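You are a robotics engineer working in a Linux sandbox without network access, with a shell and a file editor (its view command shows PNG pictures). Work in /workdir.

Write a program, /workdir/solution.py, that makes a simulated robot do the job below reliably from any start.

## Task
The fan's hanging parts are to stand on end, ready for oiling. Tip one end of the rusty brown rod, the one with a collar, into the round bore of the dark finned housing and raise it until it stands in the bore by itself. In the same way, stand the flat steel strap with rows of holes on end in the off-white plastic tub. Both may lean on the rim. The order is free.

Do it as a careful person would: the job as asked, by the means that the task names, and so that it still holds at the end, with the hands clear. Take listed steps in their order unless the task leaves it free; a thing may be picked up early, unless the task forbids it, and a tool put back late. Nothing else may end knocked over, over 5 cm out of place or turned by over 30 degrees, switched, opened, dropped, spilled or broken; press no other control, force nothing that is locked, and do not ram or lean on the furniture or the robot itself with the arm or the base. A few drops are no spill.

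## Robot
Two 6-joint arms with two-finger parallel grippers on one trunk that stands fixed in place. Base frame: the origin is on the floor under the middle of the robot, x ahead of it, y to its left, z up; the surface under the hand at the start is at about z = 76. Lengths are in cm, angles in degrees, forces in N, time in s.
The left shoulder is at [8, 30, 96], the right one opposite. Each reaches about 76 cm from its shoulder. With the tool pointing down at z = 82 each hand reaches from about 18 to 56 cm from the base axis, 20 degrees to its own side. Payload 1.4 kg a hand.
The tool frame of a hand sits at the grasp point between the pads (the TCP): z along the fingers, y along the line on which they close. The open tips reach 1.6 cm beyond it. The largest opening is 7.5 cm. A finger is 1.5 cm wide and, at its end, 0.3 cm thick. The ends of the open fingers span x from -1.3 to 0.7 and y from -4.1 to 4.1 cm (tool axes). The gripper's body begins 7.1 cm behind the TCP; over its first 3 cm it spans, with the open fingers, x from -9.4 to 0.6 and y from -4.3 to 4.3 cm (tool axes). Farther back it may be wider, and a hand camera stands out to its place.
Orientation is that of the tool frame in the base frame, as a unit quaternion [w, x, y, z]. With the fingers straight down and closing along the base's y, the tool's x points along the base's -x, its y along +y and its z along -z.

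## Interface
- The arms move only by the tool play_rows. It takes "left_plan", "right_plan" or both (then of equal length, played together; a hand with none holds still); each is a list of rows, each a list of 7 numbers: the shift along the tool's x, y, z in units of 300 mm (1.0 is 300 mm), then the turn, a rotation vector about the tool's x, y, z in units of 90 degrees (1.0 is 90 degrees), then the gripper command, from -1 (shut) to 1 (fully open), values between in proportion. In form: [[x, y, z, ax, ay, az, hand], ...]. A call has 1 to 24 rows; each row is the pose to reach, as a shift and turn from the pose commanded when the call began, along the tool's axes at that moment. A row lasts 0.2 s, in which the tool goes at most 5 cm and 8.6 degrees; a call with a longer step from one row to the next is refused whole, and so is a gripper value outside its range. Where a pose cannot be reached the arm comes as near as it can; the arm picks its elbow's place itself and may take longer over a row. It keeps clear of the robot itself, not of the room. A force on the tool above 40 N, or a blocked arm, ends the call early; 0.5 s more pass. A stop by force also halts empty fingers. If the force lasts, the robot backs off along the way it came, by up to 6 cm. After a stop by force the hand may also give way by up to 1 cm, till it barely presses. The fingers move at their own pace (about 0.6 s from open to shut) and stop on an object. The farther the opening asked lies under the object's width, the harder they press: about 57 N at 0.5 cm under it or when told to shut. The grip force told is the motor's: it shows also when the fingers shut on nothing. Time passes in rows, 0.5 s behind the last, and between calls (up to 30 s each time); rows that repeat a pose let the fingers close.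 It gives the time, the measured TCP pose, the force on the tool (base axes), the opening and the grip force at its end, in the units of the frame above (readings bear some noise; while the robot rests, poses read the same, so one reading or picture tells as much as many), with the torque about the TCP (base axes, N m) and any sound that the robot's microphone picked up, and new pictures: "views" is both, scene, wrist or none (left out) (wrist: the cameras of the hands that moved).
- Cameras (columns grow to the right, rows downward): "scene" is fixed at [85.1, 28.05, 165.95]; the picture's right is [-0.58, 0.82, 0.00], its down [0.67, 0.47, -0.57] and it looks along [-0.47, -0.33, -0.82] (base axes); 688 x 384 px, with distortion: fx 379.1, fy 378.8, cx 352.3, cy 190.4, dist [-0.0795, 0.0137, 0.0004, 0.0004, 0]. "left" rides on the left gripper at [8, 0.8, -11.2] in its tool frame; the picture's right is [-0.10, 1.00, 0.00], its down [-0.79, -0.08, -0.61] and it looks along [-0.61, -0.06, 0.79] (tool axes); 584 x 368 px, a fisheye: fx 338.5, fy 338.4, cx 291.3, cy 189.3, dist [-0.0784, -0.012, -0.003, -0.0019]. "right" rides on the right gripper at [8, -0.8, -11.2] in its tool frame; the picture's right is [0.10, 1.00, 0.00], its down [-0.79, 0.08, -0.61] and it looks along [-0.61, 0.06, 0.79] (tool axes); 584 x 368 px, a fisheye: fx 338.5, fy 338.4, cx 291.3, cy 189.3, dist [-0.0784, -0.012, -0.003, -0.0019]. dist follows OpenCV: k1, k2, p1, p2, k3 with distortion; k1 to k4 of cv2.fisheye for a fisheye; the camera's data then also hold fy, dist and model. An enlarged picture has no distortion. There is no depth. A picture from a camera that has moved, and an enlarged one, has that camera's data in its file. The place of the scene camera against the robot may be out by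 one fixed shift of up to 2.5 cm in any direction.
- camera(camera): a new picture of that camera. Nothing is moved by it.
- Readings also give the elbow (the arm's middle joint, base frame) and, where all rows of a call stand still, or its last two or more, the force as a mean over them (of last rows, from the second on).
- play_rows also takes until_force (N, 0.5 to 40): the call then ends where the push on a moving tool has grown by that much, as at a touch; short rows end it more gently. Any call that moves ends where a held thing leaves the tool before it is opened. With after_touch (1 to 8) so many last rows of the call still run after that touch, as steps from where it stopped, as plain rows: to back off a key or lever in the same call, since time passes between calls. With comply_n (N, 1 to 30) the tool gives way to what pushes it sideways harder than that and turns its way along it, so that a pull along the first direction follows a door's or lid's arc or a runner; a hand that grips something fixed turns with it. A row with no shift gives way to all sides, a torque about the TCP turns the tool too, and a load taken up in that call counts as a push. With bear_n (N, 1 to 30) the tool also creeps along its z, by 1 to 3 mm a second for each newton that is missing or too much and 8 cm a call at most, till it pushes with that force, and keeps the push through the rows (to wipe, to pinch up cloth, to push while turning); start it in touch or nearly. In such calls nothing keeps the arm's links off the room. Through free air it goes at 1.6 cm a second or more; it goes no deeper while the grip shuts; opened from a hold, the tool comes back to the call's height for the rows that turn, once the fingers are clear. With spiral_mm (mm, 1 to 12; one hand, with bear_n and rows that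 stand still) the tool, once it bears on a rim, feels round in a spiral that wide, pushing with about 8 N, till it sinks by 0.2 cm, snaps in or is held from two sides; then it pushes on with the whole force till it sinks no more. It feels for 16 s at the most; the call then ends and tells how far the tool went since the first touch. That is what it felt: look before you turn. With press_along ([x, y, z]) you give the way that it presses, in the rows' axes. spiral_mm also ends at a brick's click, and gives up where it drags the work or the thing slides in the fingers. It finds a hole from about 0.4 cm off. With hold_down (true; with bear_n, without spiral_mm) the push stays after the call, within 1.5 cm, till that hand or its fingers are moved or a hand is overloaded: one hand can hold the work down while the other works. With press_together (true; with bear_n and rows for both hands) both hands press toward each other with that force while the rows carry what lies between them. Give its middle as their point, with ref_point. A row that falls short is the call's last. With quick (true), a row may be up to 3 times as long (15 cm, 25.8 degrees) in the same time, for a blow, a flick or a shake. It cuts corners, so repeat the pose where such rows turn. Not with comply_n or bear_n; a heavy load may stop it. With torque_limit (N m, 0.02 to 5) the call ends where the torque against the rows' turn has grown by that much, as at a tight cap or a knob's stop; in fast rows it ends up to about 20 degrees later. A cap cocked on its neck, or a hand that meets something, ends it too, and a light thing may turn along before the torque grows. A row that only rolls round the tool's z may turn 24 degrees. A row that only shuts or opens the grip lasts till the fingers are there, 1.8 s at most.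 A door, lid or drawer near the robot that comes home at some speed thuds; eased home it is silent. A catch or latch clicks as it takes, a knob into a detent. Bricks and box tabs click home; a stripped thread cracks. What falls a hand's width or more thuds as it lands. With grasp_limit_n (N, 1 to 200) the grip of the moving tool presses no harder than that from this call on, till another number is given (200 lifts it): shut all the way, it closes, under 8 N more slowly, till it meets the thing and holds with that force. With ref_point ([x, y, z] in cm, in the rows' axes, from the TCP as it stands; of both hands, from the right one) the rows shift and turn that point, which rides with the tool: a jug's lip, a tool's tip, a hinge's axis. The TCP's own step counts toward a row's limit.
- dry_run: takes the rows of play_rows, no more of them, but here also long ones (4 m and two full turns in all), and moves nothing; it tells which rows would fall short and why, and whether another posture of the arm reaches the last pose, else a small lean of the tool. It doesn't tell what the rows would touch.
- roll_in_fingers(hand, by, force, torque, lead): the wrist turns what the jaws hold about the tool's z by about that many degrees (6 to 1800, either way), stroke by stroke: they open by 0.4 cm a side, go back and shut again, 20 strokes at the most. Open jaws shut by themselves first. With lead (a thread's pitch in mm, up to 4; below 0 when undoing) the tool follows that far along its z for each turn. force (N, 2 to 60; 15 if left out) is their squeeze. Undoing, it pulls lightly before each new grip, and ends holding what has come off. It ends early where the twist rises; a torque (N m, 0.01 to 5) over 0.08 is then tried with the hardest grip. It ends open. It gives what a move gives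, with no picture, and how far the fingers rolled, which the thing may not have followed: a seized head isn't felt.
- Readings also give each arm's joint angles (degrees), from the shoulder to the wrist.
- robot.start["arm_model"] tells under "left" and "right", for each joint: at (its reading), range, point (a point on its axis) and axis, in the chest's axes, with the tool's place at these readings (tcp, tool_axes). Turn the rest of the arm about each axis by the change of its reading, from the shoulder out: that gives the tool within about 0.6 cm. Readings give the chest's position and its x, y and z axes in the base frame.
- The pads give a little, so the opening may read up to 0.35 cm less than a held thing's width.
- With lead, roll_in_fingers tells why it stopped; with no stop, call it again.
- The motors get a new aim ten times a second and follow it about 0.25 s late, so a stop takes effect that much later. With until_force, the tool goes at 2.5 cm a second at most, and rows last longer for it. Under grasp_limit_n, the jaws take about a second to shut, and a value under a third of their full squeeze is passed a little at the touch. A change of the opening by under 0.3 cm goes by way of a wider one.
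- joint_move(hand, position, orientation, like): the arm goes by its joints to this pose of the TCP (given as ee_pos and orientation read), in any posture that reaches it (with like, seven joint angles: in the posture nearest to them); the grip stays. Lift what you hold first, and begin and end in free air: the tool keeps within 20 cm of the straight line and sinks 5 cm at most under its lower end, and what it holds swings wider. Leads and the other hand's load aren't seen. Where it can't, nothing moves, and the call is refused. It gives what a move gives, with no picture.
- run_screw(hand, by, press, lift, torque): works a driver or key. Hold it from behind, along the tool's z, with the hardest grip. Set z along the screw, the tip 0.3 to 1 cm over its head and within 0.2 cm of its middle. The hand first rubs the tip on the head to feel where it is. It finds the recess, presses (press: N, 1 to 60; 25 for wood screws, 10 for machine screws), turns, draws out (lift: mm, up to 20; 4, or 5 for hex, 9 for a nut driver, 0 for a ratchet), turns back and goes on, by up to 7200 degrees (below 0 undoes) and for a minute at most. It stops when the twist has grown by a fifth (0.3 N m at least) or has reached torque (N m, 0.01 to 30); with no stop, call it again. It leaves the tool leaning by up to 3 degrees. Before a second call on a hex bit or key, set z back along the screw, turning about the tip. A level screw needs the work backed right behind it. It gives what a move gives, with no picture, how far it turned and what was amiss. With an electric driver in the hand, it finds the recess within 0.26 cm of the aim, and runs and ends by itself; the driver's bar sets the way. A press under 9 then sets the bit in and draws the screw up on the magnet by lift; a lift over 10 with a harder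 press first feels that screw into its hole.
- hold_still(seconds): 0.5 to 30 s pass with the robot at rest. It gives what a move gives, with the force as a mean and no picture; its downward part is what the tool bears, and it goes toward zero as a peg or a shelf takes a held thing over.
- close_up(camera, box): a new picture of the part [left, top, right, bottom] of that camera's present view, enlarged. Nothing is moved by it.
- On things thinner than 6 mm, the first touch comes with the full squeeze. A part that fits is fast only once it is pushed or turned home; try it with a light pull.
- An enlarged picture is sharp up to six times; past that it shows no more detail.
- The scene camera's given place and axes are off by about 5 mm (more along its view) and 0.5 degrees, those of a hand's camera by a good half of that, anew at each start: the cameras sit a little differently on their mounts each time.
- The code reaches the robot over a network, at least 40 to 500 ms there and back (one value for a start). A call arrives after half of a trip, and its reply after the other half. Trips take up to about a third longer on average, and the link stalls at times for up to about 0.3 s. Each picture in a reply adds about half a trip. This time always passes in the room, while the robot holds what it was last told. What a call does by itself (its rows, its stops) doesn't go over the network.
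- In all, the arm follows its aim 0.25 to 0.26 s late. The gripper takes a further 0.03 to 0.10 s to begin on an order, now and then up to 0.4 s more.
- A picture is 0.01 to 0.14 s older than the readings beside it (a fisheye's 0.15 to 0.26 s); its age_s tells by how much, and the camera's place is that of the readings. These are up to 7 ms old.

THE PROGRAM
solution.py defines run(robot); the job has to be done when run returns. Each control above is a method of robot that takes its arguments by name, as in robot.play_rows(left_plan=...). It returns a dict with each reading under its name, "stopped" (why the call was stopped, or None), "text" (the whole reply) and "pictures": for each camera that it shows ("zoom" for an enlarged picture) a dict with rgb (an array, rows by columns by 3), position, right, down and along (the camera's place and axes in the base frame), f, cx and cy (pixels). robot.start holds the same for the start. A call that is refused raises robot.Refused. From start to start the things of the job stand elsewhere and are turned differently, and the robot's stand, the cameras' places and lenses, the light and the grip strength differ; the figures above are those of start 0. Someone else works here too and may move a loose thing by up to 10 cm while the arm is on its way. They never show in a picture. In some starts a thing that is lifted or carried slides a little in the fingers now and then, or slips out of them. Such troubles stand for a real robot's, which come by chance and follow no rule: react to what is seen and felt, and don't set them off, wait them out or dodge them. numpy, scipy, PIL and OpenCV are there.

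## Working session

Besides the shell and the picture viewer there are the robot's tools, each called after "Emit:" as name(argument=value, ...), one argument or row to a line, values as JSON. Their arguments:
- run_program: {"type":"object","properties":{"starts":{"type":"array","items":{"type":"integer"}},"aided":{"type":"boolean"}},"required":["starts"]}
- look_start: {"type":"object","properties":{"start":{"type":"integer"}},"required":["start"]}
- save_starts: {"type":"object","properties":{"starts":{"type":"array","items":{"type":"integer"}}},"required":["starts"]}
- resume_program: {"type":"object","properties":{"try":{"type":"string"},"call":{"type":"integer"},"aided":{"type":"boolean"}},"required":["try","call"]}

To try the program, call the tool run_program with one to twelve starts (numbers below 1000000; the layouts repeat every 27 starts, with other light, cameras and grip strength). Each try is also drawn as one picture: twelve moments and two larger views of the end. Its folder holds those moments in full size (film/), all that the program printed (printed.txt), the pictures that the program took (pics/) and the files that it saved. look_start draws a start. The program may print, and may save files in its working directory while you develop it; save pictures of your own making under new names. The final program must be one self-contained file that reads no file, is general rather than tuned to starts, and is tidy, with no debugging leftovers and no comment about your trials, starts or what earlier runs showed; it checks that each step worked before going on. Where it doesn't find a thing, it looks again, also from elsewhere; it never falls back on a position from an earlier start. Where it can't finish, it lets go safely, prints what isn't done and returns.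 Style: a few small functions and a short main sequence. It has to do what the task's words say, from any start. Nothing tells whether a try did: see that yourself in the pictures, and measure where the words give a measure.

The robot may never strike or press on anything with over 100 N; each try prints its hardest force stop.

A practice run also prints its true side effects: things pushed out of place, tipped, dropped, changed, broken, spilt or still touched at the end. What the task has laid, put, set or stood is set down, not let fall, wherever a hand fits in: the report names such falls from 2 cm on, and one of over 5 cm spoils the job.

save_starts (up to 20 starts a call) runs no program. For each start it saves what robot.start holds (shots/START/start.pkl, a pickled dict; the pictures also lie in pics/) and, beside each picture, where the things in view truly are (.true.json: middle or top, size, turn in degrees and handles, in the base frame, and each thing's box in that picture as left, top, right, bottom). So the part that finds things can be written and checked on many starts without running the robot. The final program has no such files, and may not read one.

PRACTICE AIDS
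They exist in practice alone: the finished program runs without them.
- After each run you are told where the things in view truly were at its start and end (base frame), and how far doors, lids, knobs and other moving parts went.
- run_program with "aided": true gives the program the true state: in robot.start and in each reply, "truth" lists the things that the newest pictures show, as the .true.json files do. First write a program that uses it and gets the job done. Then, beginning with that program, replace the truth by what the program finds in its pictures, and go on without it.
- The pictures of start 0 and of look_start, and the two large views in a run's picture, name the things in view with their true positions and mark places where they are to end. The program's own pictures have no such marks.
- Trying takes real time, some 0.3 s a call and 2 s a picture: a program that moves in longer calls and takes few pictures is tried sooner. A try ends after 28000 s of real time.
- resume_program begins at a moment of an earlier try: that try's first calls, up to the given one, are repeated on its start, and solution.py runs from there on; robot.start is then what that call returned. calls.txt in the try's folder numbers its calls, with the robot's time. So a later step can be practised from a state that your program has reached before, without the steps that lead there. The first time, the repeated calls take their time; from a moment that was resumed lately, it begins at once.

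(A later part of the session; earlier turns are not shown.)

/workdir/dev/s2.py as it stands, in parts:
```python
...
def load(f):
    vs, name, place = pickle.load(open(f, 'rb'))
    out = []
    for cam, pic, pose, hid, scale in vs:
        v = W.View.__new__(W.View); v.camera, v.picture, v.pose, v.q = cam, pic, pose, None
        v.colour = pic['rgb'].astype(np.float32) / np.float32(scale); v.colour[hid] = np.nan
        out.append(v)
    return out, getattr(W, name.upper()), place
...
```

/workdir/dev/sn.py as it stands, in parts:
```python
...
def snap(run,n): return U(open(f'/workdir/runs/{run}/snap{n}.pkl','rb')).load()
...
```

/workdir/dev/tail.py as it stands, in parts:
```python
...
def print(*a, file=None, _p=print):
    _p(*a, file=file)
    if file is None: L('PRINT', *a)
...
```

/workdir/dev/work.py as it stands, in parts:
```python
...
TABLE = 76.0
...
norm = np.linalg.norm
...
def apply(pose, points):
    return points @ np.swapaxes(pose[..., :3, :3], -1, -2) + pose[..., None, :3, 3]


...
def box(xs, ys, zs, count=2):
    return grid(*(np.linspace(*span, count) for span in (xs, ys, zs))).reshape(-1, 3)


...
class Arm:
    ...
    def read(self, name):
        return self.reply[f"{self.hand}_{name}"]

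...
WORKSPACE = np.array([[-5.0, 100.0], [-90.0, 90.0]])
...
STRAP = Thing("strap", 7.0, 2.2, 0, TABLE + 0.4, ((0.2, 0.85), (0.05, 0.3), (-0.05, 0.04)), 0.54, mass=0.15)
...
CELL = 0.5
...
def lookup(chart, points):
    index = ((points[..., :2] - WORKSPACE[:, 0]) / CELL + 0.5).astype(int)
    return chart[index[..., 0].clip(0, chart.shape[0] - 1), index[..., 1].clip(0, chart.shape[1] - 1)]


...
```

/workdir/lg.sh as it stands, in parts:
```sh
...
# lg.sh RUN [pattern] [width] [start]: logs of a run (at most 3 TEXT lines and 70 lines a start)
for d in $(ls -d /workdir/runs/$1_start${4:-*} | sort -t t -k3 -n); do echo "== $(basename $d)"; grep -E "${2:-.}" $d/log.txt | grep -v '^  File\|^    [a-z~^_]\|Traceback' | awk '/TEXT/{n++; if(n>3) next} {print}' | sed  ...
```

Emit:
run_program(
  starts=[102,104,100,8,25],
  aided=true,
)

```text
start 102: the program ran to its end; ended at 400 s after 167 calls; force stops 0; side effects: none; picture: runs/044_start102/film.png
truly, at the start (base frame, cm): short rusty down-rod middle [21.5, 41.2, 77.5], turned 97.0 degrees; bore of the finned housing top [77.0, 16.5, 75.9], turned 90.0 degrees; slotted strap middle [44.6, 22.4, 76.2], turned 82.0 degrees; plastic tub middle [47.3, -14.5, 80.3], turned -96.0 degrees; oil can middle [45.5, -54.0, 85.3], turned 110.0 degrees; rewound fan stator middle [60.0, -40.0, 83.7], turned 160.0 degrees; rewound fan bottom cover middle [60.0, -40.0, 77.8], turned 160.0 degrees; grey fan top cover middle [50.8, 57.2, 83.3], turned 130.0 degrees; parts tray middle [50.0, 5.0, 77.2], turned 90.0 degrees; grey fan stator middle [50.8, 57.2, 85.3], turned 130.0 degrees; grey fan bottom cover middle [50.8, 57.2, 79.4], turned 130.0 degrees; thin screwdriver middle [67.1, 32.6, 76.6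], turned -143.0 degrees; combination pliers handle middle [62.0, 50.7, 76.7], turned to 0.0 degrees (shut 0.0, open 32.0); combination pliers middle [60.1, 51.4, 76.7], turned -144.0 degrees; hexagonal pot middle [69.3, 41.5, 78.0], turned 96.0 degrees; notebook middle [54.0, 60.9, 76.8], turned 50.0 degrees
truly, at the end (base frame, cm): short rusty down-rod middle [73.5, 18.6, 91.2], turned 146.0 degrees; bore of the finned housing top [77.0, 16.5, 75.9], turned 90.0 degrees; slotted strap middle [51.0, -17.2, 83.3], turned 53.0 degrees; plastic tub middle [47.8, -14.8, 80.3], turned -95.0 degrees; oil can middle [45.5, -54.0, 85.3], turned 110.0 degrees
truly, parts that move: combination pliers handle turns from 0 (shut) to 32 (open) degrees: 0 at the start, 0 to 0 on the way, 0 at the end; tare key slides from 0 (shut) to 2 (open) mm: -0 at the start, -0 to -0 on the way, -0 at the end
Done: the strap in the tub.
Done: the rod in the housing.

start 104: the program ran to its end; ended at 1421 s after 542 calls; force stops 2, the hardest at 42 N; side effects: none; picture: runs/044_start104/film.png
truly, at the start (base frame, cm): short rusty down-rod middle [22.0, 11.8, 77.5], turned -92.0 degrees; bore of the finned housing top [53.4, 55.5, 75.9], turned 135.0 degrees; slotted strap middle [16.8, 50.9, 76.2], turned 153.0 degrees; plastic tub middle [55.6, 8.6, 80.3], turned 11.0 degrees; parts tray middle [42.4, 28.3, 77.2], turned 135.0 degrees; slot insulating paper middle [57.4, 41.6, 76.0]; leather wallet middle [66.5, 36.4, 77.4], turned 121.0 degrees; finned motor housing middle [54.9, 57.0, 82.7], turned 135.0 degrees; thin screwdriver middle [35.0, 59.9, 76.6], turned -98.0 degrees; hexagonal pot middle [30.3, 67.7, 78.0], turned 141.0 degrees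; oil can middle [81.0, -16.6, 85.3], turned 155.0 degrees; burnt fan stator middle [83.4, 31.1, 83.7], turned 155.0 degrees
truly, at the end (base frame, cm): short rusty down-rod middle [49.4, 54.5, 91.2], turned -169.0 degrees; bore of the finned housing top [53.4, 55.5, 75.9], turned 135.0 degrees; slotted strap middle [9.1, 48.7, 76.2], turned 154.0 degrees; plastic tub middle [55.6, 8.6, 80.3], turned 11.0 degrees; grey fan top cover middle [5.1, 66.2, 83.3], turned 170.0 degrees; grey fan stator middle [5.1, 66.2, 85.3], turned 170.0 degrees; grey fan bottom cover middle [5.1, 66.2, 79.4], turned 170.0 degrees; notebook middle [5.4, 70.8, 76.8], turned 94.0 degrees; combination pliers middle [16.8, 68.2, 76.7], turned -99.0 degrees; combination pliers handle middle [18.5, 69.1, 76.7], turned to 0.0 degrees (shut 0.0, open 32.0); hexagonal pot middle [30.3, 67.7, 78.0], turned 141.0 degrees; short screwdriver middle [22.8, 72.5, 77.0], turned -83.0 degrees; pin punch middle [14.8, 78.5, 76.4], turned -92.0 degrees; steel scale pan middle [1.0, 85.3, 81.6], turned 135.0 degrees; thin screwdriver middle [35.0, 59.9, 76.6], turned -98.0 degrees; wire scale middle [-5.7, 82.6, 77.7], turned 115.0 degrees
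truly, parts that move: combination pliers handle turns from 0 (shut) to 32 (open) degrees: 0 at the start, 0 to 0 on the way, 0 at the end; tare key slides from 0 (shut) to 2 (open) mm: -0 at the start, -0 to -0 on the way, -0 at the end
the fingers met something over the strap
stopped in row 1 (left hand): the force on the tool passed its limit at 40 N (the readings are from after the stop); the commanded pose is now the measured one
stopped in row 1 (left hand): the force on the tool passed its limit at 42 N (the readings are from after the stop); the commanded pose is now the measured one
the left hand does not hold the rod
stopped in row 1 (left hand): the held thing left the tool; the commanded pose is now the measured one
the fingers met something over the strap
stopped in row 1 (right hand): the held thing left the tool; the commanded pose is now the measured one
the fingers met something over the strap
the fingers met something over the strap
the fingers met something over the strap
NOT done: the strap in the tub.
Done: the rod in the housing.

start 100: the program ran to its end; ended at 545 s after 249 calls; force stops 0; side effects: none; picture: runs/044_start100/film.png
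truly, at the start (base frame, cm): short rusty down-rod middle [36.0, 6.1, 77.5], turned 149.0 degrees; bore of the finned housing top [78.1, 37.8, 75.9], turned 135.0 degrees; slotted strap middle [62.2, 31.9, 76.2], turned 132.0 degrees; plastic tub middle [77.5, -8.9, 80.3], turned 153.0 degrees; grey fan top cover middle [30.8, 48.1, 83.3], turned 175.0 degrees; grey fan stator middle [30.8, 48.1, 85.3], turned 175.0 degrees; grey fan bottom cover middle [30.8, 48.1, 79.4], turned 175.0 degrees; combination pliers handle middle [43.3, 51.4, 76.7], turned to 0.0 degrees (shut 0.0, open 32.0); combination pliers middle [41.5, 50.5, 76.7], turned -99.0 degrees; notebook middle [30.5, 53.0, 76.8], turned 95.0 degrees; hexagonal pot middle [55.0, 50.1, 78.0], turned 141.0 degrees; thin screwdriver middle [59.7, 42.2, 76.6], turned -98.0 degrees; short screwdriver middle [47.6, 54.9, 77.0], turned -83.0 degrees; pin punch middle [39.6, 60.8, 76.4], turned -92.0 degrees; parts tray middle [67.2, 10.6, 77.2], turned 135.0 degrees; old capacitor middle [34.5, 68.5, 77.0], turned 107.0 degrees
truly, at the end (base frame, cm): short rusty down-rod middle [74.0, 37.0, 91.2], turned 179.0 degrees; slotted strap middle [76.5, -9.0, 81.6], turned 105.0 degrees; plastic tub middle [77.8, -8.7, 80.3], turned 154.0 degrees; grey fan top cover middle [30.8, 48.1, 83.3], turned 175.0 degrees; wire scale middle [19.0, 65.0, 77.7], turned 115.0 degrees; grey fan stator middle [30.8, 48.1, 85.3], turned 175.0 degrees; steel scale pan middle [25.7, 67.6, 81.6], turned 135.0 degrees; grey fan bottom cover middle [30.8, 48.1, 79.4], turned 175.0 degrees; fan canopy middle [14.3, 75.5, 78.5], turned 135.0 degrees; notebook middle [30.5, 53.0, 76.8], turned 95.0 degrees; bunch of burnt copper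 wire middle [29.2, 79.2, 87.9], turned -135.0 degrees; bunch of burnt copper wire middle [26.5, 81.8, 87.9], turned 135.0 degrees; winder crank middle [29.2, 82.1, 86.7], turned to 0.0 degrees (shut 0.0, open 360.0); bunch of burnt copper wire middle [31.9, 81.8, 87.9], turned -45.0 degrees; old capacitor middle [34.5, 68.5, 77.0], turned 107.0 degrees; bunch of burnt copper wire middle [29.2, 84.5, 87.9], turned 45.0 degrees
truly, parts that move: combination pliers handle turns from 0 (shut) to 32 (open) degrees: 0 at the start, 0 to 0 on the way, 0 at the end; tare key slides from 0 (shut) to 2 (open) mm: -0 at the start, -0 to -0 on the way, -0 at the end; turn counter turns from 0 (shut) to 360 (open) degrees: 0 at the start, 0 to 0 on the way, 0 at the end; winder crank turns from 0 (shut) to 360 (open) degrees: 0 at the start, 0 to 0 on the way, 0 at the end
Done: the strap in the tub.
Done: the rod in the housing.

start 8: the program ran to its end; ended at 746 s after 377 calls; force stops 0; side effects: none; picture: runs/044_start8/film.png
truly, at the start (base frame, cm): short rusty down-rod middle [55.2, -20.5, 77.4], turned -101.0 degrees; bore of the finned housing top [78.1, 30.8, 75.9], turned 135.0 degrees; slotted strap middle [44.8, 15.5, 76.2], turned 162.0 degrees; plastic tub middle [80.3, -10.0, 80.3], turned 130.0 degrees; grey fan top cover middle [30.8, 41.0, 83.3], turned 175.0 degrees; grey fan stator middle [30.8, 41.0, 85.3], turned 175.0 degrees; grey fan bottom cover middle [30.8, 41.0, 79.4], turned 175.0 degrees; combination pliers middle [41.5, 43.4, 76.7], turned -99.0 degrees; combination pliers handle middle [43.3, 44.3, 76.7], turned to 0.0 degrees (shut 0.0, open 32.0); notebook middle [30.5, 45.9, 76.8], turned 95.0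 degrees; hexagonal pot middle [55.0, 43.0, 78.0], turned 141.0 degrees; short screwdriver middle [47.6, 47.8, 77.0], turned -83.0 degrees; thin screwdriver middle [59.7, 35.1, 76.6], turned -98.0 degrees; pin punch middle [39.6, 53.7, 76.4], turned -92.0 degrees; old capacitor middle [34.5, 61.4, 77.0], turned 107.0 degrees; steel scale pan middle [25.7, 60.5, 81.6], turned 135.0 degrees
truly, at the end (base frame, cm): short rusty down-rod middle [73.9, 30.5, 91.1], turned 172.0 degrees; slotted strap middle [76.2, -11.1, 83.2], turned -71.0 degrees; plastic tub middle [79.9, -9.9, 80.3], turned 130.0 degrees; tare key middle [10.3, 53.8, 78.1], slid to -0.0 (shut 0.0, open 0.2); wire scale middle [19.0, 57.9, 77.7], turned 115.0 degrees; steel scale pan middle [25.7, 60.5, 81.6], turned 135.0 degrees; fan canopy middle [14.3, 68.4, 78.5], turned 135.0 degrees; grey fan top cover middle [30.8, 41.0, 83.3], turned 175.0 degrees; grey fan stator middle [30.8, 41.0, 85.3], turned 175.0 degrees; grey fan bottom cover middle [30.8, 41.0, 79.4], turned 175.0 degrees; notebook middle [30.5, 45.9, 76.8], turned 95.0 degrees; winder crank middle [29.2, 75.0, 86.7], turned to 0.0 degrees (shut 0.0, open 360.0); old capacitor middle [34.5, 61.4, 77.0], turned 107.0 degrees; coil winding stand middle [29.2, 74.7, 80.0], turned 135.0 degrees; pin punch middle [39.6, 53.7, 76.4], turned -92.0 degrees; paint brush middle [-5.7, 76.4, 76.8], turned 143.0 degrees
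truly, parts that move: combination pliers handle turns from 0 (shut) to 32 (open) degrees: 0 at the start, 0 to 0 on the way, 0 at the end; tare key slides from 0 (shut) to 2 (open) mm: -0 at the start, -0 to -0 on the way, -0 at the end; turn counter turns from 0 (shut) to 360 (open) degrees: 0 at the start, 0 to 0 on the way, 0 at the end; winder crank turns from 0 (shut) to 360 (open) degrees: 0 at the start, 0 to 0 on the way, 0 at the end
stopped in row 17 (left hand): the held thing left the tool; the commanded pose is now the measured one
the left hand does not hold the strap
stopped in row 1 (left hand): the held thing left the tool; the commanded pose is now the measured one
Done: the strap in the tub.
Done: the rod in the housing.

start 25: the program ran to its end; ended at 441 s after 227 calls; force stops 0; side effects: none; picture: runs/044_start25/film.png
truly, at the start (base frame, cm): short rusty down-rod middle [31.4, -9.6, 77.5], turned -83.0 degrees; bore of the finned housing top [77.0, 11.5, 75.9], turned 90.0 degrees; slotted strap middle [49.4, 27.8, 76.2], turned 36.0 degrees; plastic tub middle [44.8, -22.4, 80.3], turned 153.0 degrees; grey fan top cover middle [50.8, 52.2, 83.3], turned 130.0 degrees; grey fan stator middle [50.8, 52.2, 85.3], turned 130.0 degrees; rewound fan stator middle [60.0, -45.0, 83.7], turned 160.0 degrees; grey fan bottom cover middle [50.8, 52.2, 79.4], turned 130.0 degrees; rewound fan bottom cover middle [60.0, -45.0, 77.8], turned 160.0 degrees; oil can middle [45.5, -59.0, 85.3], turned 110.0 degrees; combination pliers handle middle [62.0, 45.7, 76.7], turned to 0.0 degrees (shut 0.0, open 32.0); combination pliers middle [60.1, 46.4, 76.7], turned -144.0 degrees; notebook middle [54.0, 55.9, 76.8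], turned 50.0 degrees; thin screwdriver middle [67.1, 27.6, 76.6], turned -143.0 degrees; hexagonal pot middle [69.3, 36.5, 78.0], turned 96.0 degrees; parts tray middle [50.0, 0.0, 77.2], turned 90.0 degrees
truly, at the end (base frame, cm): short rusty down-rod middle [77.1, 15.7, 91.2], turned 89.0 degrees; slotted strap middle [42.5, -19.1, 83.2], turned -145.0 degrees; plastic tub middle [44.8, -22.3, 80.3], turned 153.0 degrees; oil can middle [45.5, -59.0, 85.3], turned 110.0 degrees
truly, parts that move: combination pliers handle turns from 0 (shut) to 32 (open) degrees: 0 at the start, 0 to 0 on the way, 0 at the end; tare key slides from 0 (shut) to 2 (open) mm: -0 at the start, -0 to -0 on the way, -0 at the end
stopped in row 13 (left hand): the held thing left the tool; the commanded pose is now the measured one
Done: the strap in the tub.
Done: the rod in the housing.
```

```bash
cd /workdir; grep -E 'PLAN|PRINT|STOPPED|TEXT|sink|trace|look strap|  strap' runs/044_start104/log.txt | sed -E 's/^ *([0-9]+) +[0-9]+s +/\1 /; s/  +/ /g; s/\[ /[/g' | cut -c1-190 | head -90
```

```text
36 strap [18.1 50.4 76.4] hd 63 tilt -0 TRUE [16.8 50.9 76.2] yaw 153.0 tilt 0 z [76.0, 76.4]
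36 PLAN strap take 27.0 l turn180 off0 side-0 pitch12 SLIDE -> [27.1 43. 76.4] hd 65 tilt -0 (5s)
41 look strap 0.75 moved 0.1 [18.1 50.4 76.4] hd 63 tilt -0 matches 235 TRUE [16.8 50.9 76.2] yaw 153.0 tilt 0 z [76.0, 76.4]
44 look strap 0.64 moved 6.6 [11.9 48.6 76.4] hd 64 tilt -0 matches 237 TRUE [9.1 48.7 76.2] yaw 154.0 tilt 0 z [76.0, 76.4]
44 PLAN strap take 27.1 l turn180 off3.5 side-0 pitch12 SLIDE -> [26.5 39. 76.4] hd 68 tilt -0 (5s)
48 look strap 0.66 moved 1.7 [10.3 48.3 76.4] hd 63 tilt -0 matches 297 TRUE [9.1 48.7 76.2] yaw 154.0 tilt 0 z [76.0, 76.4]
52 look strap 0.64 moved 0.2 [10.2 48.2 76.4] hd 63 tilt -0 matches 268 TRUE [9.1 48.7 76.2] yaw 154.0 tilt 0 z [76.0, 76.4]
54 trace 5.4/1.1/9 5.1/2.0/17
54 sink -> 3.3 l w 6.94 g 0 F [4.3 -0.6 16.3] lag [-0.1 0.4 2. ] 
54 PRINT the fingers met something over the strap
90 strap [10.3 48.2 76.4] hd 63 tilt -0 TRUE [9.1 48.7 76.2] yaw 154.0 tilt 0 z [76.0, 76.4]
90 PLAN rod take 0.6 l turn0 off-1.5 side18 pitch-10 RELAY -> [26.3 13.6 77.4] hd 103 tilt -0 (8s)
106 trace 3.7/0.2/2 3.1/0.1/2 2.7/0.2/5 2.7/0.6/6 2.6/1.0/10 2.6/1.5/14 2.6/1.9/18
106 sink -> 0.7 l w 5.36 g 0 F [0.8 1.2 18.3] lag [1.3 -0.2 1.9] 
108 STOPPED play_rows stopped in row 1 (left hand): the force on the tool passed its limit a [(2.72, 0.2), (0.45, 0.1)] []
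109 PRINT stopped in row 1 (left hand): the force on the tool passed its limit at 40 N (the readings are from after the stop); the commanded pose is now the measured one
145 strap [10.3 48.2 76.4] hd 63 tilt -0 TRUE [9.1 48.7 76.2] yaw 154.0 tilt 0 z [76.0, 76.4]
145 PLAN strap take 29.4 l turn180 off0 side-0 pitch22 SLIDE -> [28. 41. 76.4] hd -102 tilt -0 (4s)
148 look strap 0.65 moved 0.1 [10.3 48.3 76.4] hd 63 tilt -0 matches 230 TRUE [9.1 48.7 76.2] yaw 154.0 tilt 0 z [76.0, 76.4]
156 look strap 0.57 moved 0.3 [10.2 48.2 76.4] hd 64 tilt -0 matches 256 TRUE [9.1 48.7 76.2] yaw 154.0 tilt 0 z [76.0, 76.4]
158 STOPPED play_rows stopped in row 1 (left hand): the force on the tool passed its limit a [(7.18, 0.1), (0.45, 0.1)] []
159 PRINT stopped in row 1 (left hand): the force on the tool passed its limit at 42 N (the readings are from after the stop); the commanded pose is now the measured one
195 strap [10.3 48.2 76.4] hd 63 tilt -0 TRUE [9.1 48.7 76.2] yaw 154.0 tilt 0 z [76.0, 76.4]
195 PLAN rod take 0.6 l turn180 off3 side-18 pitch12 RELAY -> [24.8 20.3 77.4] hd 96 tilt -0 (6s)
209 trace 4.7/0.2/4 3.9/0.2/2 3.3/0.2/1 2.9/0.2/2 2.7/0.6/9 2.7/1.0/16 2.7/1.4/23
209 sink -> 0.6 l w 5.37 g 0 F [1.1 8.1 21.3] lag [1.1 0.2 1.4] 
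212 PRINT the left hand does not hold the rod
213 STOPPED play_rows stopped in row 1 (left hand): the held thing left the tool; the comman [(0.0, 45.4), (0.45, 0.1)] []
214 PRINT stopped in row 1 (left hand): the held thing left the tool; the commanded pose is now the measured one
251 strap [10.3 48.2 76.4] hd 63 tilt -0 TRUE [9.1 48.7 76.2] yaw 154.0 tilt 0 z [76.0, 76.4]
251 PLAN strap take 30.2 l turn180 off4.7 side-0 pitch0 SLIDE -> [28. 41. 76.4] hd -102 tilt -0 (4s)
255 look strap 0.66 moved 0.1 [10.3 48.3 76.4] hd 63 tilt -0 matches 230 TRUE [9.1 48.7 76.2] yaw 154.0 tilt 0 z [76.0, 76.4]
258 look strap 0.63 moved 0.2 [10.3 48.3 76.4] hd 64 tilt -0 matches 203 TRUE [9.1 48.7 76.2] yaw 154.0 tilt 0 z [76.0, 76.4]
262 trace 4.6/0.5/6 4.3/1.2/12 4.0/1.7/18
262 sink -> 2.4 l w 6.99 g 0 F [3. -2. 17.6] lag [-0.2 -0.1 1.7] 
262 PRINT the fingers met something over the strap
298 strap [10.4 48.3 76.4] hd 63 tilt -0 TRUE [9.1 48.7 76.2] yaw 154.0 tilt 0 z [76.0, 76.4]
298 PLAN rod take 1.0 r turn180 off1 side-18 pitch-22 RELAY -> [27.3 8.8 77.4] hd 106 tilt -0 (7s)
318 trace 2.7/-0.4/2 2.6/-0.1/4 2.5/0.3/8 2.5/0.7/11 2.5/1.1/12 2.4/1.5/14 2.4/1.9/16
318 sink -> 0.5 r w 5.42 g 0 F [3.5 -4.3 14.7] lag [0.4 -1. 1.9] 
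327 before sink r w 2.31 g 60 F [-3.2 -3.4 -4.1] lag [-0.9 -0.5 -2.2] q4 -2.6/-0.6 | load [27. 8.9 85.3] hd -74 tilt -0 TRUE [26.9 9.6 85. ] yaw -72.0 tilt 29 z [82.7, 87.4]
334 STOPPED play_rows stopped in row 1 (right hand): the held thing left the tool; the comma [(0.43, 0.0), (0.0, 40.7)] []
335 PRINT stopped in row 1 (right hand): the held thing left the tool; the commanded pose is now the measured one
374 strap [10.4 48.3 76.4] hd 63 tilt -0 TRUE [9.1 48.7 76.2] yaw 154.0 tilt 0 z [76.0, 76.4]
374 PLAN strap take 27.1 l turn180 off3.5 side-0 pitch12 SLIDE -> [25.2 34.9 76.4] hd 60 tilt -0 (4s)
377 look strap 0.66 moved 0.2 [10.4 48.3 76.4] hd 64 tilt -0 matches 274 TRUE [9.1 48.7 76.2] yaw 154.0 tilt 0 z [76.0, 76.4]
380 look strap 0.65 moved 0.1 [10.3 48.3 76.4] hd 64 tilt -0 matches 253 TRUE [9.1 48.7 76.2] yaw 154.0 tilt 0 z [76.0, 76.4]
383 trace 5.1/0.8/6 4.8/1.6/10
383 sink -> 3.0 l w 7.00 g 0 F [2.7 1. 9.8] lag [0.2 0.1 1.6] 
383 PRINT the fingers met something over the strap
419 strap [10.3 48.2 76.4] hd 63 tilt -0 TRUE [9.1 48.7 76.2] yaw 154.0 tilt 0 z [76.0, 76.4]
419 PLAN rod take 0.0 l turn0 off1 side-0 pitch12 STAND (4s)
438 trace 3.1/0.3/2 2.5/0.2/1 2.0/0.2/2 1.9/0.5/4 1.8/1.0/8 1.8/1.4/10 1.8/1.9/12
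438 sink -> -0.0 l w 5.37 g 0 F [2.1 -2.4 12. ] lag [0.6 -0.8 1.9] 
453 before sink l w 2.21 g 60 F [-0.7 0.2 -1.6] lag [-0.4 -0. -4.7] q4 6.8/6.0 | load [52.1 53.5 109.5] hd 16 tilt 81 TRUE [50.6 54.9 108.4] yaw -166.0 tilt 96 z [93.1, 123.8]
469 trace 17.6/-1.2/5 17.6/-0.7/5 17.6/-0.2/0 17.5/0.3/1 17.5/0.8/2 17.5/1.3/2 17.5/1.8/5
470 sink -> 1.5 l w 2.21 g 61 F [4.3 2.4 0.1] lag [0.6 0.3 1.8] q4 -2.4/6.0 | load [50.7 53.2 92.6] hd 18 tilt 80 TRUE [49.6 54.3 91.2] yaw -162.0 tilt 97 z [75.9, 106.6]
475 PLAN strap take 27.0 l turn180 off4.7 side-0 pitch12 SLIDE -> [32.6 1.7 76.4] hd 76 tilt -0 (4s)
479 look strap 0.66 moved 0.2 [10.4 48.3 76.4] hd 64 tilt -0 matches 312 TRUE [9.1 48.7 76.2] yaw 154.0 tilt 0 z [76.0, 76.4]
484 look strap 0.65 moved 0.1 [10.3 48.3 76.4] hd 64 tilt -0 matches 281 TRUE [9.1 48.7 76.2] yaw 154.0 tilt 0 z [76.0, 76.4]
485 trace 5.5/1.9/15
485 sink -> 3.8 l w 6.97 g 0 F [3.4 2.1 14.7] lag [0.2 0.7 1.9] 
485 PRINT the fingers met something over the strap
519 strap [10.3 48.2 76.4] hd 63 tilt -0 TRUE [9.1 48.7 76.2] yaw 154.0 tilt 0 z [76.0, 76.4]
519 PLAN strap take 29.4 l turn180 off0 side-0 pitch22 SLIDE -> [33.9 0.7 76.4] hd 64 tilt -0 (3s)
522 look strap 0.64 moved 0.1 [10.2 48.2 76.4] hd 63 tilt -0 matches 213 TRUE [9.1 48.7 76.2] yaw 154.0 tilt 0 z [76.0, 76.4]
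530 look strap 0.57 moved 0.1 [10.2 48.2 76.4] hd 63 tilt -0 matches 239 TRUE [9.1 48.7 76.2] yaw 154.0 tilt 0 z [76.0, 76.4]
534 TEXT left hand out of reach, approached as far as the arm can: row 1 (row 1: the arm would meet the robot's body; short by 0.5 cm and 1.0 degrees)
538 trace 5.7/2.4/28
538 sink -> 4.1 l w 6.94 g 0 F [5.2 0.4 27.1] lag [0.1 3.7 2.4] 
538 PRINT the fingers met something over the strap
542 PRINT NOT done: the strap in the tub.
542 PRINT Done: the rod in the housing.
```

View /workdir/runs/044_start104/film.png

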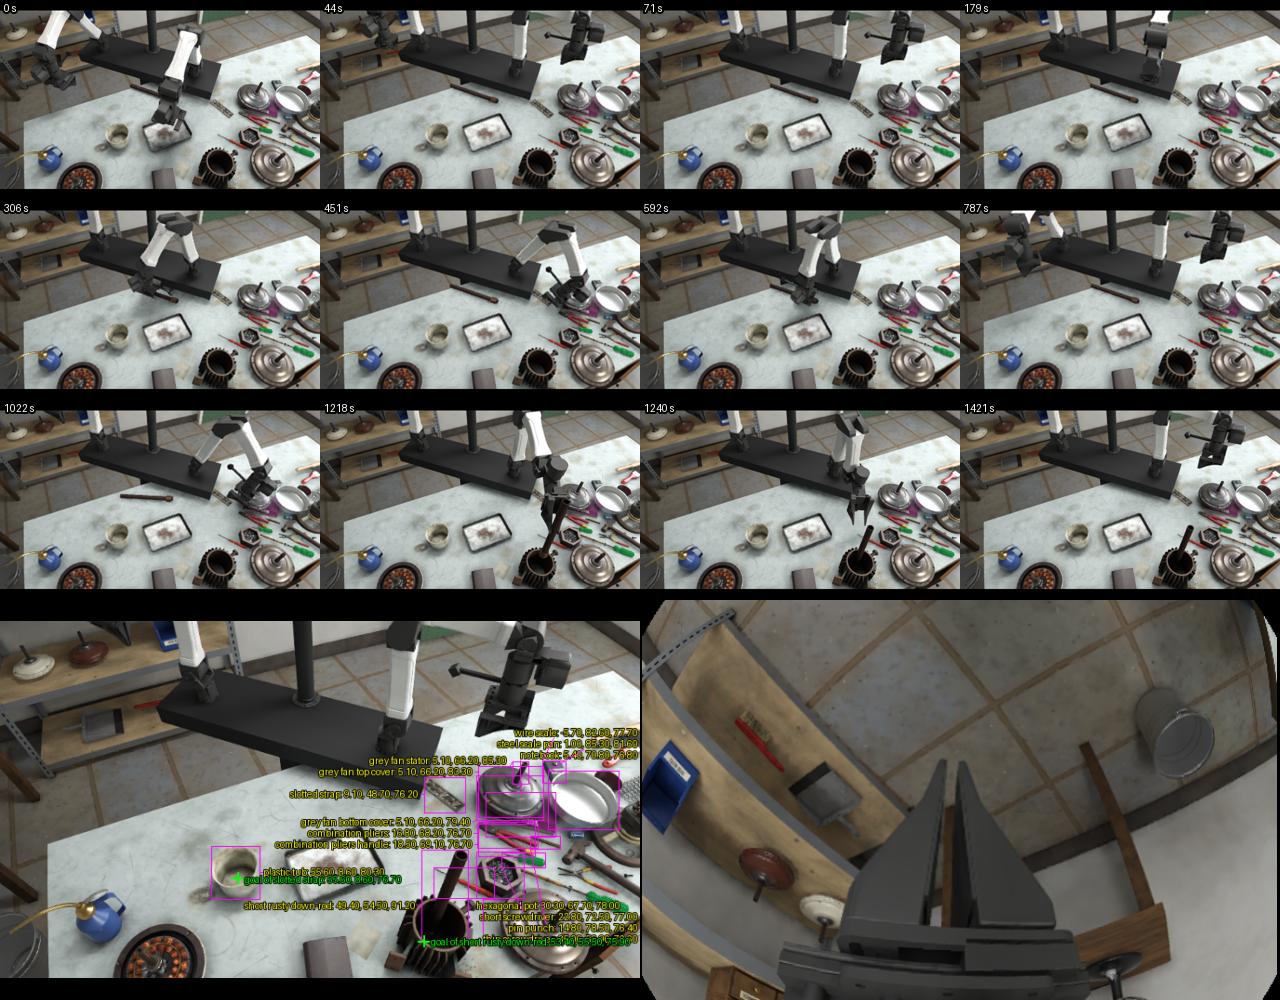

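```bash
cd /workdir; sed -E 's/^ *([0-9]+) +[0-9]+s +/\1 /; s/  +/ /g; s/\[ /[/g' runs/044_start104/log.txt | awk '($1>=90 && $1<=112) || ($1>=196 && $1<=214) || ($1>=299 && $1<=335)' | cut -c1-200; ls runs/044_start104 | tr '\n' ' '; ls runs/044_start104/pics | grep png | tr '\n' ' ' | cut -c1-1500; cat dev/sn.py dev/v11.py
```

```text
90 find tub 0.80
90 find strap 0.67
90 pooled standing strap 0.03
90 fallen strap 0.25 [11. 48.8 77.2] hd 74 tilt 17
90 find housing 0.74
90 find rod 0.87
90 SURVEY (89s) rss 490 errors {'left': array([-1.3, -0.6, 0.3, -1.1, -0.3, -0.5]), 'right': array([-0.4, 0.1, 0.4, 1.9, -0.5, 1.6])}
90 tub [55.7 7.5 84.7] hd 0 tilt -0 TRUE [55.6 8.6 80.3] yaw 11.0 tilt 0 z [76.0, 84.7]
90 strap [10.3 48.2 76.4] hd 63 tilt -0 TRUE [9.1 48.7 76.2] yaw 154.0 tilt 0 z [76.0, 76.4]
90 housing [54.2 54.3 89.5] hd 0 tilt -0 TRUE [53.4 55.5 75.9] yaw 135.0 tilt None z None
90 rod [22.1 11.2 77.4] hd 87 tilt -0 TRUE [22. 11.8 77.5] yaw -92.0 tilt 1 z [75.4, 79.5]
90 PLAN rod take 0.6 l turn0 off-1.5 side18 pitch-10 RELAY -> [26.3 13.6 77.4] hd 103 tilt -0 (8s)
95 look rod 0.83 moved 0.1 [22.2 11.3 77.4] hd 87 tilt -0 matches 270 TRUE [22. 11.8 77.5] yaw -92.0 tilt 1 z [75.4, 79.5]
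98 look rod 0.81 moved 0.1 [22.1 11.4 77.4] hd 87 tilt -0 matches 238 TRUE [22. 11.8 77.5] yaw -92.0 tilt 1 z [75.4, 79.5]
106 trace 3.7/0.2/2 3.1/0.1/2 2.7/0.2/5 2.7/0.6/6 2.6/1.0/10 2.6/1.5/14 2.6/1.9/18
106 sink -> 0.7 l w 5.36 g 0 F [0.8 1.2 18.3] lag [1.3 -0.2 1.9] 
108 STOPPED play_rows stopped in row 1 (left hand): the force on the tool passed its limit a [(2.72, 0.2), (0.45, 0.1)] []
109 PRINT stopped in row 1 (left hand): the force on the tool passed its limit at 40 N (the readings are from after the stop); the commanded pose is now the measured one
112 released
198 look rod 0.88 moved 0.1 [22.3 11.3 77.4] hd 87 tilt -0 matches 117 TRUE [22.1 11.8 77.3] yaw -92.0 tilt 30 z [74.9, 79.7]
201 look rod 0.83 moved 0.1 [22.2 11.2 77.4] hd 87 tilt -0 matches 138 TRUE [22.1 11.8 77.3] yaw -92.0 tilt 30 z [74.9, 79.7]
209 trace 4.7/0.2/4 3.9/0.2/2 3.3/0.2/1 2.9/0.2/2 2.7/0.6/9 2.7/1.0/16 2.7/1.4/23
209 sink -> 0.6 l w 5.37 g 0 F [1.1 8.1 21.3] lag [1.1 0.2 1.4] 
211 grip l w 2.35 g 60 F [-1.9 3.6 7.5] lag [0.1 -0. 0.5]
212 PRINT the left hand does not hold the rod
213 STOPPED play_rows stopped in row 1 (left hand): the held thing left the tool; the comman [(0.0, 45.4), (0.45, 0.1)] []
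214 PRINT stopped in row 1 (left hand): the held thing left the tool; the commanded pose is now the measured one
303 look rod 0.75 moved 0.2 [22.1 11.6 77.4] hd 87 tilt -0 matches 172 TRUE [21.8 12.3 77.3] yaw -92.0 tilt 30 z [74.9, 79.7]
307 look rod 0.73 moved 0.1 [22.1 11.7 77.4] hd 87 tilt -0 matches 78 TRUE [21.8 12.3 77.3] yaw -92.0 tilt 30 z [74.9, 79.7]
318 trace 2.7/-0.4/2 2.6/-0.1/4 2.5/0.3/8 2.5/0.7/11 2.5/1.1/12 2.4/1.5/14 2.4/1.9/16
318 sink -> 0.5 r w 5.42 g 0 F [3.5 -4.3 14.7] lag [0.4 -1. 1.9] 
320 grip r w 2.31 g 60 F [0.4 -3.7 9.4] lag [-0.4 0.1 1.3]
322 swung rod -5.1
324 swung rod -4.6
324 lifted r w 2.31 g 60 F [0.6 -0.1 -7.6] lag [-0.7 -0.7 -3.5] q4 -1.4/0.1 | load [21.3 11.1 90.8] hd -91 tilt -3 TRUE [21.2 11.4 90.4] yaw -90.0 tilt 28 z [87.3, 93.6]
327 before sink r w 2.31 g 60 F [-3.2 -3.4 -4.1] lag [-0.9 -0.5 -2.2] q4 -2.6/-0.6 | load [27. 8.9 85.3] hd -74 tilt -0 TRUE [26.9 9.6 85. ] yaw -72.0 tilt 29 z [82.7, 87.4]
334 STOPPED play_rows stopped in row 1 (right hand): the held thing left the tool; the comma [(0.43, 0.0), (0.0, 40.7)] []
335 PRINT stopped in row 1 (right hand): the held thing left the tool; the commanded pose is now the measured one
calls.txt film film.png held322.pkl held324.pkl held442.pkl held451.pkl log.txt pics printed.txt snap145.pkl snap195.pkl snap211.pkl snap251.pkl snap298.pkl snap320.pkl snap36.pkl snap374.pkl snap419.pkl snap440.pkl snap519.pkl snap90.pkl solution.py world1.pkl world2.pkl world3.pkl world4.pkl world5.pkl world6.pkl world7.pkl world8.pkl world9.pkl 000_left.png 000_right.png 000_scene.png 006_left.png 009_left.png 011_left.png 016_left.png 018_left.png 021_left.png 023_right.png 026_right.png 029_right.png 034_right.png 036_right.png 039_right.png 040_zoom.png 041_zoom.png 042_zoom.png 043_zoom.png 044_zoom.png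 045_zoom.png 046_zoom.png 051_zoom.png 052_left.png 055_zoom.png 056_left.png 060_zoom.png 061_left.png 065_zoom.png 066_left.png 075_left.png 077_left.png 079_left.png 083_left.png 085_left.png 088_left.png 090_right.png 092_right.png 095_right.png 099_right.png 101_right.png 103_right.png 104_zoom.png 105_zoom.png 106_zoom.png 107_zoom.png 108_zoom.png 109_zoom.png 110_zoom.png 115_zoom.png 116_left.png 118_zoom.png 119_left.png 137_left.png 139_left.png 141_left.png 145_left.png 147_left.png 149_left.png 151_right.png 154_right.png 156_right.png 159_right.png 162_right.png 164_right.png 165_zoom.png 166_zoom.png 167_zoom.png 168_zoom.png 169_zoom.png 170_zoom.png 171_zoom.png 174_zoom.png 175_left.png 182_zoom.png 183_left.png 192_left.png 194_left.png 196_left.png 200_left.png 202_left.png 204_left.png 206_right.png 208_right.png 211_right.png 214_right.png 216_right.png 218_right.png 219_zoom.png 220_zoom.png 221_zoom.png 222_zoom.png 223_zoom.png 224_zoom.png 225_zoom.png 228_zoom.png 229_left.png 231_zoom.png 232_left.png 250_scene.png 252_left.png 254_left.png 256_left.png 259_left.png 261_left.png 264_left.png 266_right.png 268_right.png 270_right.png 273_right.png 275_right.png 278_right.png 279_zoom.pn
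import pickle, sys, numpy as np
sys.path.insert(0,'/workdir/dev')
import work as W
from work import *
np.set_printoptions(suppress=True, linewidth=200, precision=1)
class U(pickle.Unpickler):
    def persistent_load(s,p): return None if p[0]=='robot' else np.zeros(p[1],np.uint8) if p[0]=='blank' else getattr(W,p[1])
def snap(run,n): return U(open(f'/workdir/runs/{run}/snap{n}.pkl','rb')).load()
import json, glob, cv2
class FA:
    def __init__(s,h,q): s.hand,s.q=h,q
    def angles(s): return s.q
    def read(s,n): return 0.4
def views_of(run,n):
    "survey views of a snap with their pictures"
    w=snap(run,n)[0];js=[(f,json.load(open(f))) for f in sorted(glob.glob(f'/workdir/runs/{run}/pics/*.json'))];out=[];last=-1
    for v in w.views:
        p=v.picture
        c=[i for i,(f,j) in enumerate(js) if i>last and np.allclose(j['position'],p['position'],atol=.011) and abs(j['cx']-p['cx'])<.1 and abs(j['cy']-p['cy'])<.1 and abs(j['f']-p['f'])<.1]
        last=c[0];p['rgb']=cv2.imread(js[last][0][:-4]+'png')[...,::-1].copy()
        arms={h:FA(h,v.q if h==v.camera else lookout(h,85)) for h in SIDE}
        x=View(v.camera,p,arms);x.pose=v.pose;out.append(x)
    return w,out
from v9 import *
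import os
G={t.name:t for t in (ROD,STRAP,HOUSING,TUB)}
def build(s):
    w=FW(None);fs=sorted(glob.glob(f'/workdir/runs/*_start{s}/world1.pkl'))
    if fs: w.__dict__.update(pickle.load(open(fs[-1],'rb')));w.places={G[n]:p for n,p in w.places.items()}
    else: w.__dict__=pickle.load(open(f'/tmp/w{s}.pkl','rb'));w.places={G[t.name]:p for t,p in w.places.items()}
    w.stood,w.setbacks=set(),Counter();return w
def desc(g): 
    e=Rotation.from_matrix((spin('x',180)@g.flat)[:3,:3]).as_euler('XYZ',degrees=True)
    return f'{g.hand[0]} turn{g.turned} off{g.offset} side{e[0]:.0f} pitch{e[1]:.0f}'
if __name__=='__main__':
  for s in map(int,sys.argv[1:]):
    w=build(s)
    for th in VESSEL:
        for k in range(4):
            t=time.time()
            try: g,nx=plan(w,th);c=0
            except Trouble as e: print(s,th.name,'FAIL',e);break
            st=nx is None
            if st:
                c,nx=best_stand(w,g)
                V=w.places[VESSEL[th]];x,y,_=arm_base(g.hand)-origin(V);b=np.degrees(np.arctan2(y,x));D=VESSEL[th].depth
                T=np.array([nx.pose(V,h)@g.tool for h in (D+5,D/2,0)]);q,sp=inverse(g.hand,T);su,sus=arm_room(w,g.hand,q,2*th.half_width+2,[th],True)
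                d=f'STAND d{np.hypot(x,y):.0f} face{nx.facing-b:.0f} lean{nx.leaning-nx.facing:.0f} tilt{nx.entry_tilt:.0f}/{nx.tilt:.0f} take {grasp_cost(w,g,w.places[th][None])[0]-g.cost:.1f} sag{np.abs(sag(g.hand,q,g)).max():.1f} spare{sp.min():.1f} room{su.min():.1f}/{sus.min():.1f}'
            else: d=f"{'SLIDE' if pinned(th,w.places[th]) else 'RELAY'} {origin(w.places[th])[:2].round(0)} {heading(w.places[th]):.0f} -> {origin(nx)[:2].round(0)} {heading(nx):.0f}"
            print(s,th.name,f'{c:.1f}',desc(g),d,'%.0fs'%(time.time()-t))
            if st: del w.places[th];w.stood.add(th);break
            w.places[th]=nx
```

```bash
cd /workdir/dev; cat > t8.py <<'E'
from sn import *
w=snap('044_start104',90)[0]
c=w.ceiling-TABLE
im=np.clip(c*12,0,255).astype(np.uint8);im=cv2.cvtColor(im,cv2.COLOR_GRAY2BGR)
S=8
im=cv2.resize(im,None,fx=S,fy=S,interpolation=cv2.INTER_NEAREST)
def px(p): return tuple(((np.array(p[:2])-WORKSPACE[:,0])/CELL*S+S/2).astype(int)[::-1].tolist())
cv2.rectangle(im,px((-10,-44.5)),px((16,44.5)),(0,0,255),2)
P=apply(w.places[STRAP],box((-7,7),(-2.2,2.2),(0,0)))
cv2.polylines(im,[cv2.convexHull(np.array([px(p) for p in P]))],True,(0,255,0),2)
a,b=px((-5,30)),px((35,80))
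im=im[max(a[1],0):b[1],a[0]:b[0]]
z=cv2.imread('/workdir/runs/044_start104/pics/065_zoom.png');z=cv2.resize(z,None,fx=im.shape[0]/z.shape[0],fy=im.shape[0]/z.shape[0])
cv2.imwrite('/tmp/d.png',np.hstack([im,z]))
for x in range(0,24,2): print(x,np.array([lookup(c,np.array([x,y,0.])) for y in range(46,76,2)]).clip(0).round(0))
E
python3 t8.py
```

```text
0 [0. 0. 0. 0. 0. 0. 2. 6. 8. 7. 4. 0. 0. 0. 0.]
2 [0. 0. 0. 0. 0. 2. 6. 8. 8. 4. 3. 3. 0. 0. 1.]
4 [ 0.  0.  0.  0.  1.  5. 10.  7.  5.  4.  4.  1.  1.  2.  5.]
6 [ 0.  0.  0.  0.  3.  8.  9.  5. 10. 14. 15. 12.  4.  6. 10.]
8 [ 0.  0.  0.  0.  3.  8. 10. 11. 11. 16. 17. 14.  4.  7.  9.]
10 [ 0.  0.  0.  0.  4. 12. 15. 16. 14. 14. 16. 13.  8. 11. 12.]
12 [ 0.  0.  0.  0.  3. 14. 18. 17. 17. 20. 14. 10.  9. 13. 14.]
14 [ 0.  0.  0.  0.  0. 12. 16. 16. 15. 15. 13. 10. 13. 12.  9.]
16 [ 0.  0.  0.  0.  0.  9. 12. 17. 18. 16. 13. 14. 15. 15. 10.]
18 [ 0.  0.  0.  0.  0.  0. 10. 13. 14. 13. 12. 10. 13. 13.  9.]
20 [ 0.  0.  0.  0.  0.  0.  2.  7.  9.  9. 11. 11.  9.  5.  3.]
22 [0. 0. 0. 0. 0. 0. 0. 0. 2. 5. 7. 9. 9. 8. 6.]
```

View /tmp/d.png

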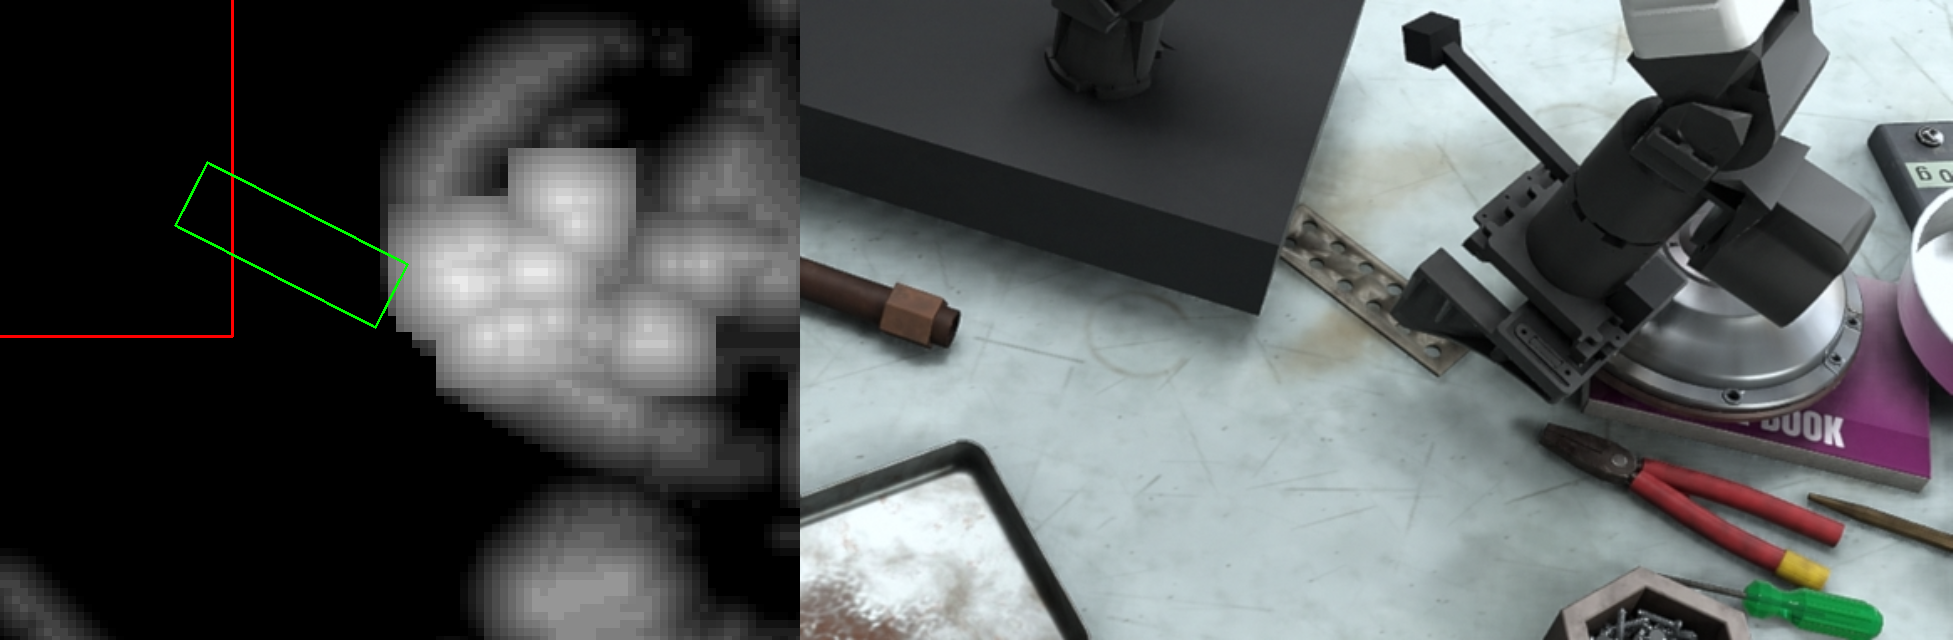

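```bash
cd /workdir; python3 - <<'E'
import re,glob,numpy as np
n=0
for f in sorted(glob.glob('runs/0[234]*_start*/log.txt')):
    L=open(f).read().split('\n')
    if not any('SURVEY' in l for l in L) or not any('END' in l for l in L): continue
    n+=1;last={}
    for l in L:
        if 'PLAN' in l or 'released' in l or 'PRINT' in l: 
            if 'released' in l or 'PRINT' in l: last={}
        m=re.search(r'^ *(\d+) +(\d+)s +(?:look )?(rod|strap|tub|housing) .*TRUE \[(.*?)\] yaw (\S+)',l)
        if m:
            p=np.array(list(map(float,m[4].split())))
            if m[3] in last and np.linalg.norm(p-last[m[3]][0])>2.6: print(f.split('/')[1],m[1],m[2]+'s',m[3],last[m[3]],p,m[5],round(np.linalg.norm(p-last[m[3]][0]),1))
            last[m[3]]=(p,m[5])
print(n)
E
python3 - <<'E'
import json,glob
for s in range(27):
    o={}
    for f in glob.glob(f'/workdir/shots/{s}/pics/*.true.json')+glob.glob(f'/workdir/shots/{s}/*.true.json'):
        j=json.load(open(f));j=j if isinstance(j,list) else j.get('things',j)
        for t in j:
            for k in ('down-rod','strap'):
                if k in t['name']: o[k]=(t.get('centre')[:2],t.get('yaw'))
    print(s,o)
E
```

```text
027_start3 56 142s strap (array([15.1, 49.1, 76.2]), '117.0') [10.4 45.8 76.2] 118.0 5.7
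033_start11 47 114s strap (array([20. , 49.9, 76.2]), '51.0') [19.5 43.  76.2] 48.0 6.9
033_start11 50 130s strap (array([19.5, 43. , 76.2]), '48.0') [19.3 40.3 76.2] 48.0 2.7
035_start15 45 106s strap (array([19.9, 41.6, 76.2]), '88.0') [25.5 45.5 76.2] 85.0 6.8
039_start8 264 538s strap (array([44.5, 15.6, 76.2]), '160.0') [43.5  6.  76.2] 160.0 9.7
041_start21 47 138s strap (array([44.6, 22.4, 76.2]), '82.0') [52.5 26.  76.2] 83.0 8.7
041_start26 46 124s strap (array([ 41.6, -16.3,  76.2]), '131.0') [ 36.1 -11.4  76.2] 131.0 7.4
042_start18 117 244s rod (array([17.4, 14.3, 77.4]), '-90.0') [20.7 21.4 77.3] -73.0 7.8
042_start45 112 244s rod (array([17.4, 14.3, 77.4]), '-90.0') [20.8 21.1 77.3] -72.0 7.6
042_start72 107 239s rod (array([17.4, 14.3, 77.4]), '-90.0') [20.7 21.5 77.3] -73.0 7.9
044_start104 44 122s strap (array([16.8, 50.9, 76.2]), '153.0') [ 9.1 48.7 76.2] 154.0 8.0
42
0 {'down-rod': ([19.7, -5.8], -103.0), 'strap': ([40.5, 18.0], 23.0)}
1 {'down-rod': ([20.3, -13.1], -167.0), 'strap': ([45.8, -16.7], 128.0)}
2 {'down-rod': ([22.9, -7.8], -129.0), 'strap': ([52.0, 17.7], -42.0)}
3 {'down-rod': ([35.2, 11.1], -36.0), 'strap': ([15.1, 49.1], 117.0)}
4 {'down-rod': ([32.8, -25.1], -69.0), 'strap': ([51.4, 21.4], -178.0)}
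5 {'down-rod': ([24.2, 8.7], 142.0), 'strap': ([43.4, 28.8], 24.0)}
6 {'down-rod': ([28.8, 35.7], 104.0), 'strap': ([40.8, 21.6], 166.0)}
7 {'down-rod': ([32.3, -9.7], 85.0), 'strap': ([41.0, -45.5], -116.0)}
8 {'down-rod': ([55.2, -20.5], -101.0), 'strap': ([44.8, 15.5], 162.0)}
9 {'down-rod': ([25.3, -7.1], 88.0), 'strap': ([50.8, -14.8], -104.0)}
10 {'down-rod': ([31.0, -8.5], 23.0), 'strap': ([40.8, -28.2], -108.0)}
11 {'down-rod': ([20.2, 15.6], -132.0), 'strap': ([20.0, 49.9], 51.0)}
12 {'down-rod': ([21.9, -1.7], -90.0), 'strap': ([50.8, 27.2], -169.0)}
13 {'down-rod': ([30.0, -11.8], 49.0), 'strap': ([45.4, -16.4], 68.0)}
14 {'down-rod': ([23.9, 8.4], -64.0), 'strap': ([28.6, 44.1], -69.0)}
15 {'down-rod': ([40.9, 7.6], -50.0), 'strap': ([19.9, 41.6], 88.0)}
16 {'down-rod': ([28.0, 16.2], -82.0), 'strap': ([25.9, 51.1], 105.0)}
17 {'down-rod': ([25.3, -3.9], -125.0), 'strap': ([44.1, 20.5], -79.0)}
18 {'down-rod': ([17.4, 14.3], -90.0), 'strap': ([17.9, 49.0], -121.0)}
19 {'down-rod': ([36.0, 6.1], 149.0), 'strap': ([62.2, 31.9], 132.0)}
20 {'down-rod': ([16.7, -18.8], 152.0), 'strap': ([57.1, -11.9], -108.0)}
21 {'down-rod': ([21.5, 41.2], 97.0), 'strap': ([44.6, 22.4], 82.0)}
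22 {'down-rod': ([28.7, 6.2], -59.0), 'strap': ([25.2, 41.4], 139.0)}
23 {'down-rod': ([22.0, 11.8], -92.0), 'strap': ([16.8, 50.9], 153.0)}
24 {'down-rod': ([45.1, -6.9], -101.0), 'strap': ([55.4, 12.7], 136.0)}
25 {'down-rod': ([31.4, -9.6], -83.0), 'strap': ([49.4, 27.8], 36.0)}
26 {'down-rod': ([25.4, -13.3], 53.0), 'strap': ([41.6, -16.3], 131.0)}
```

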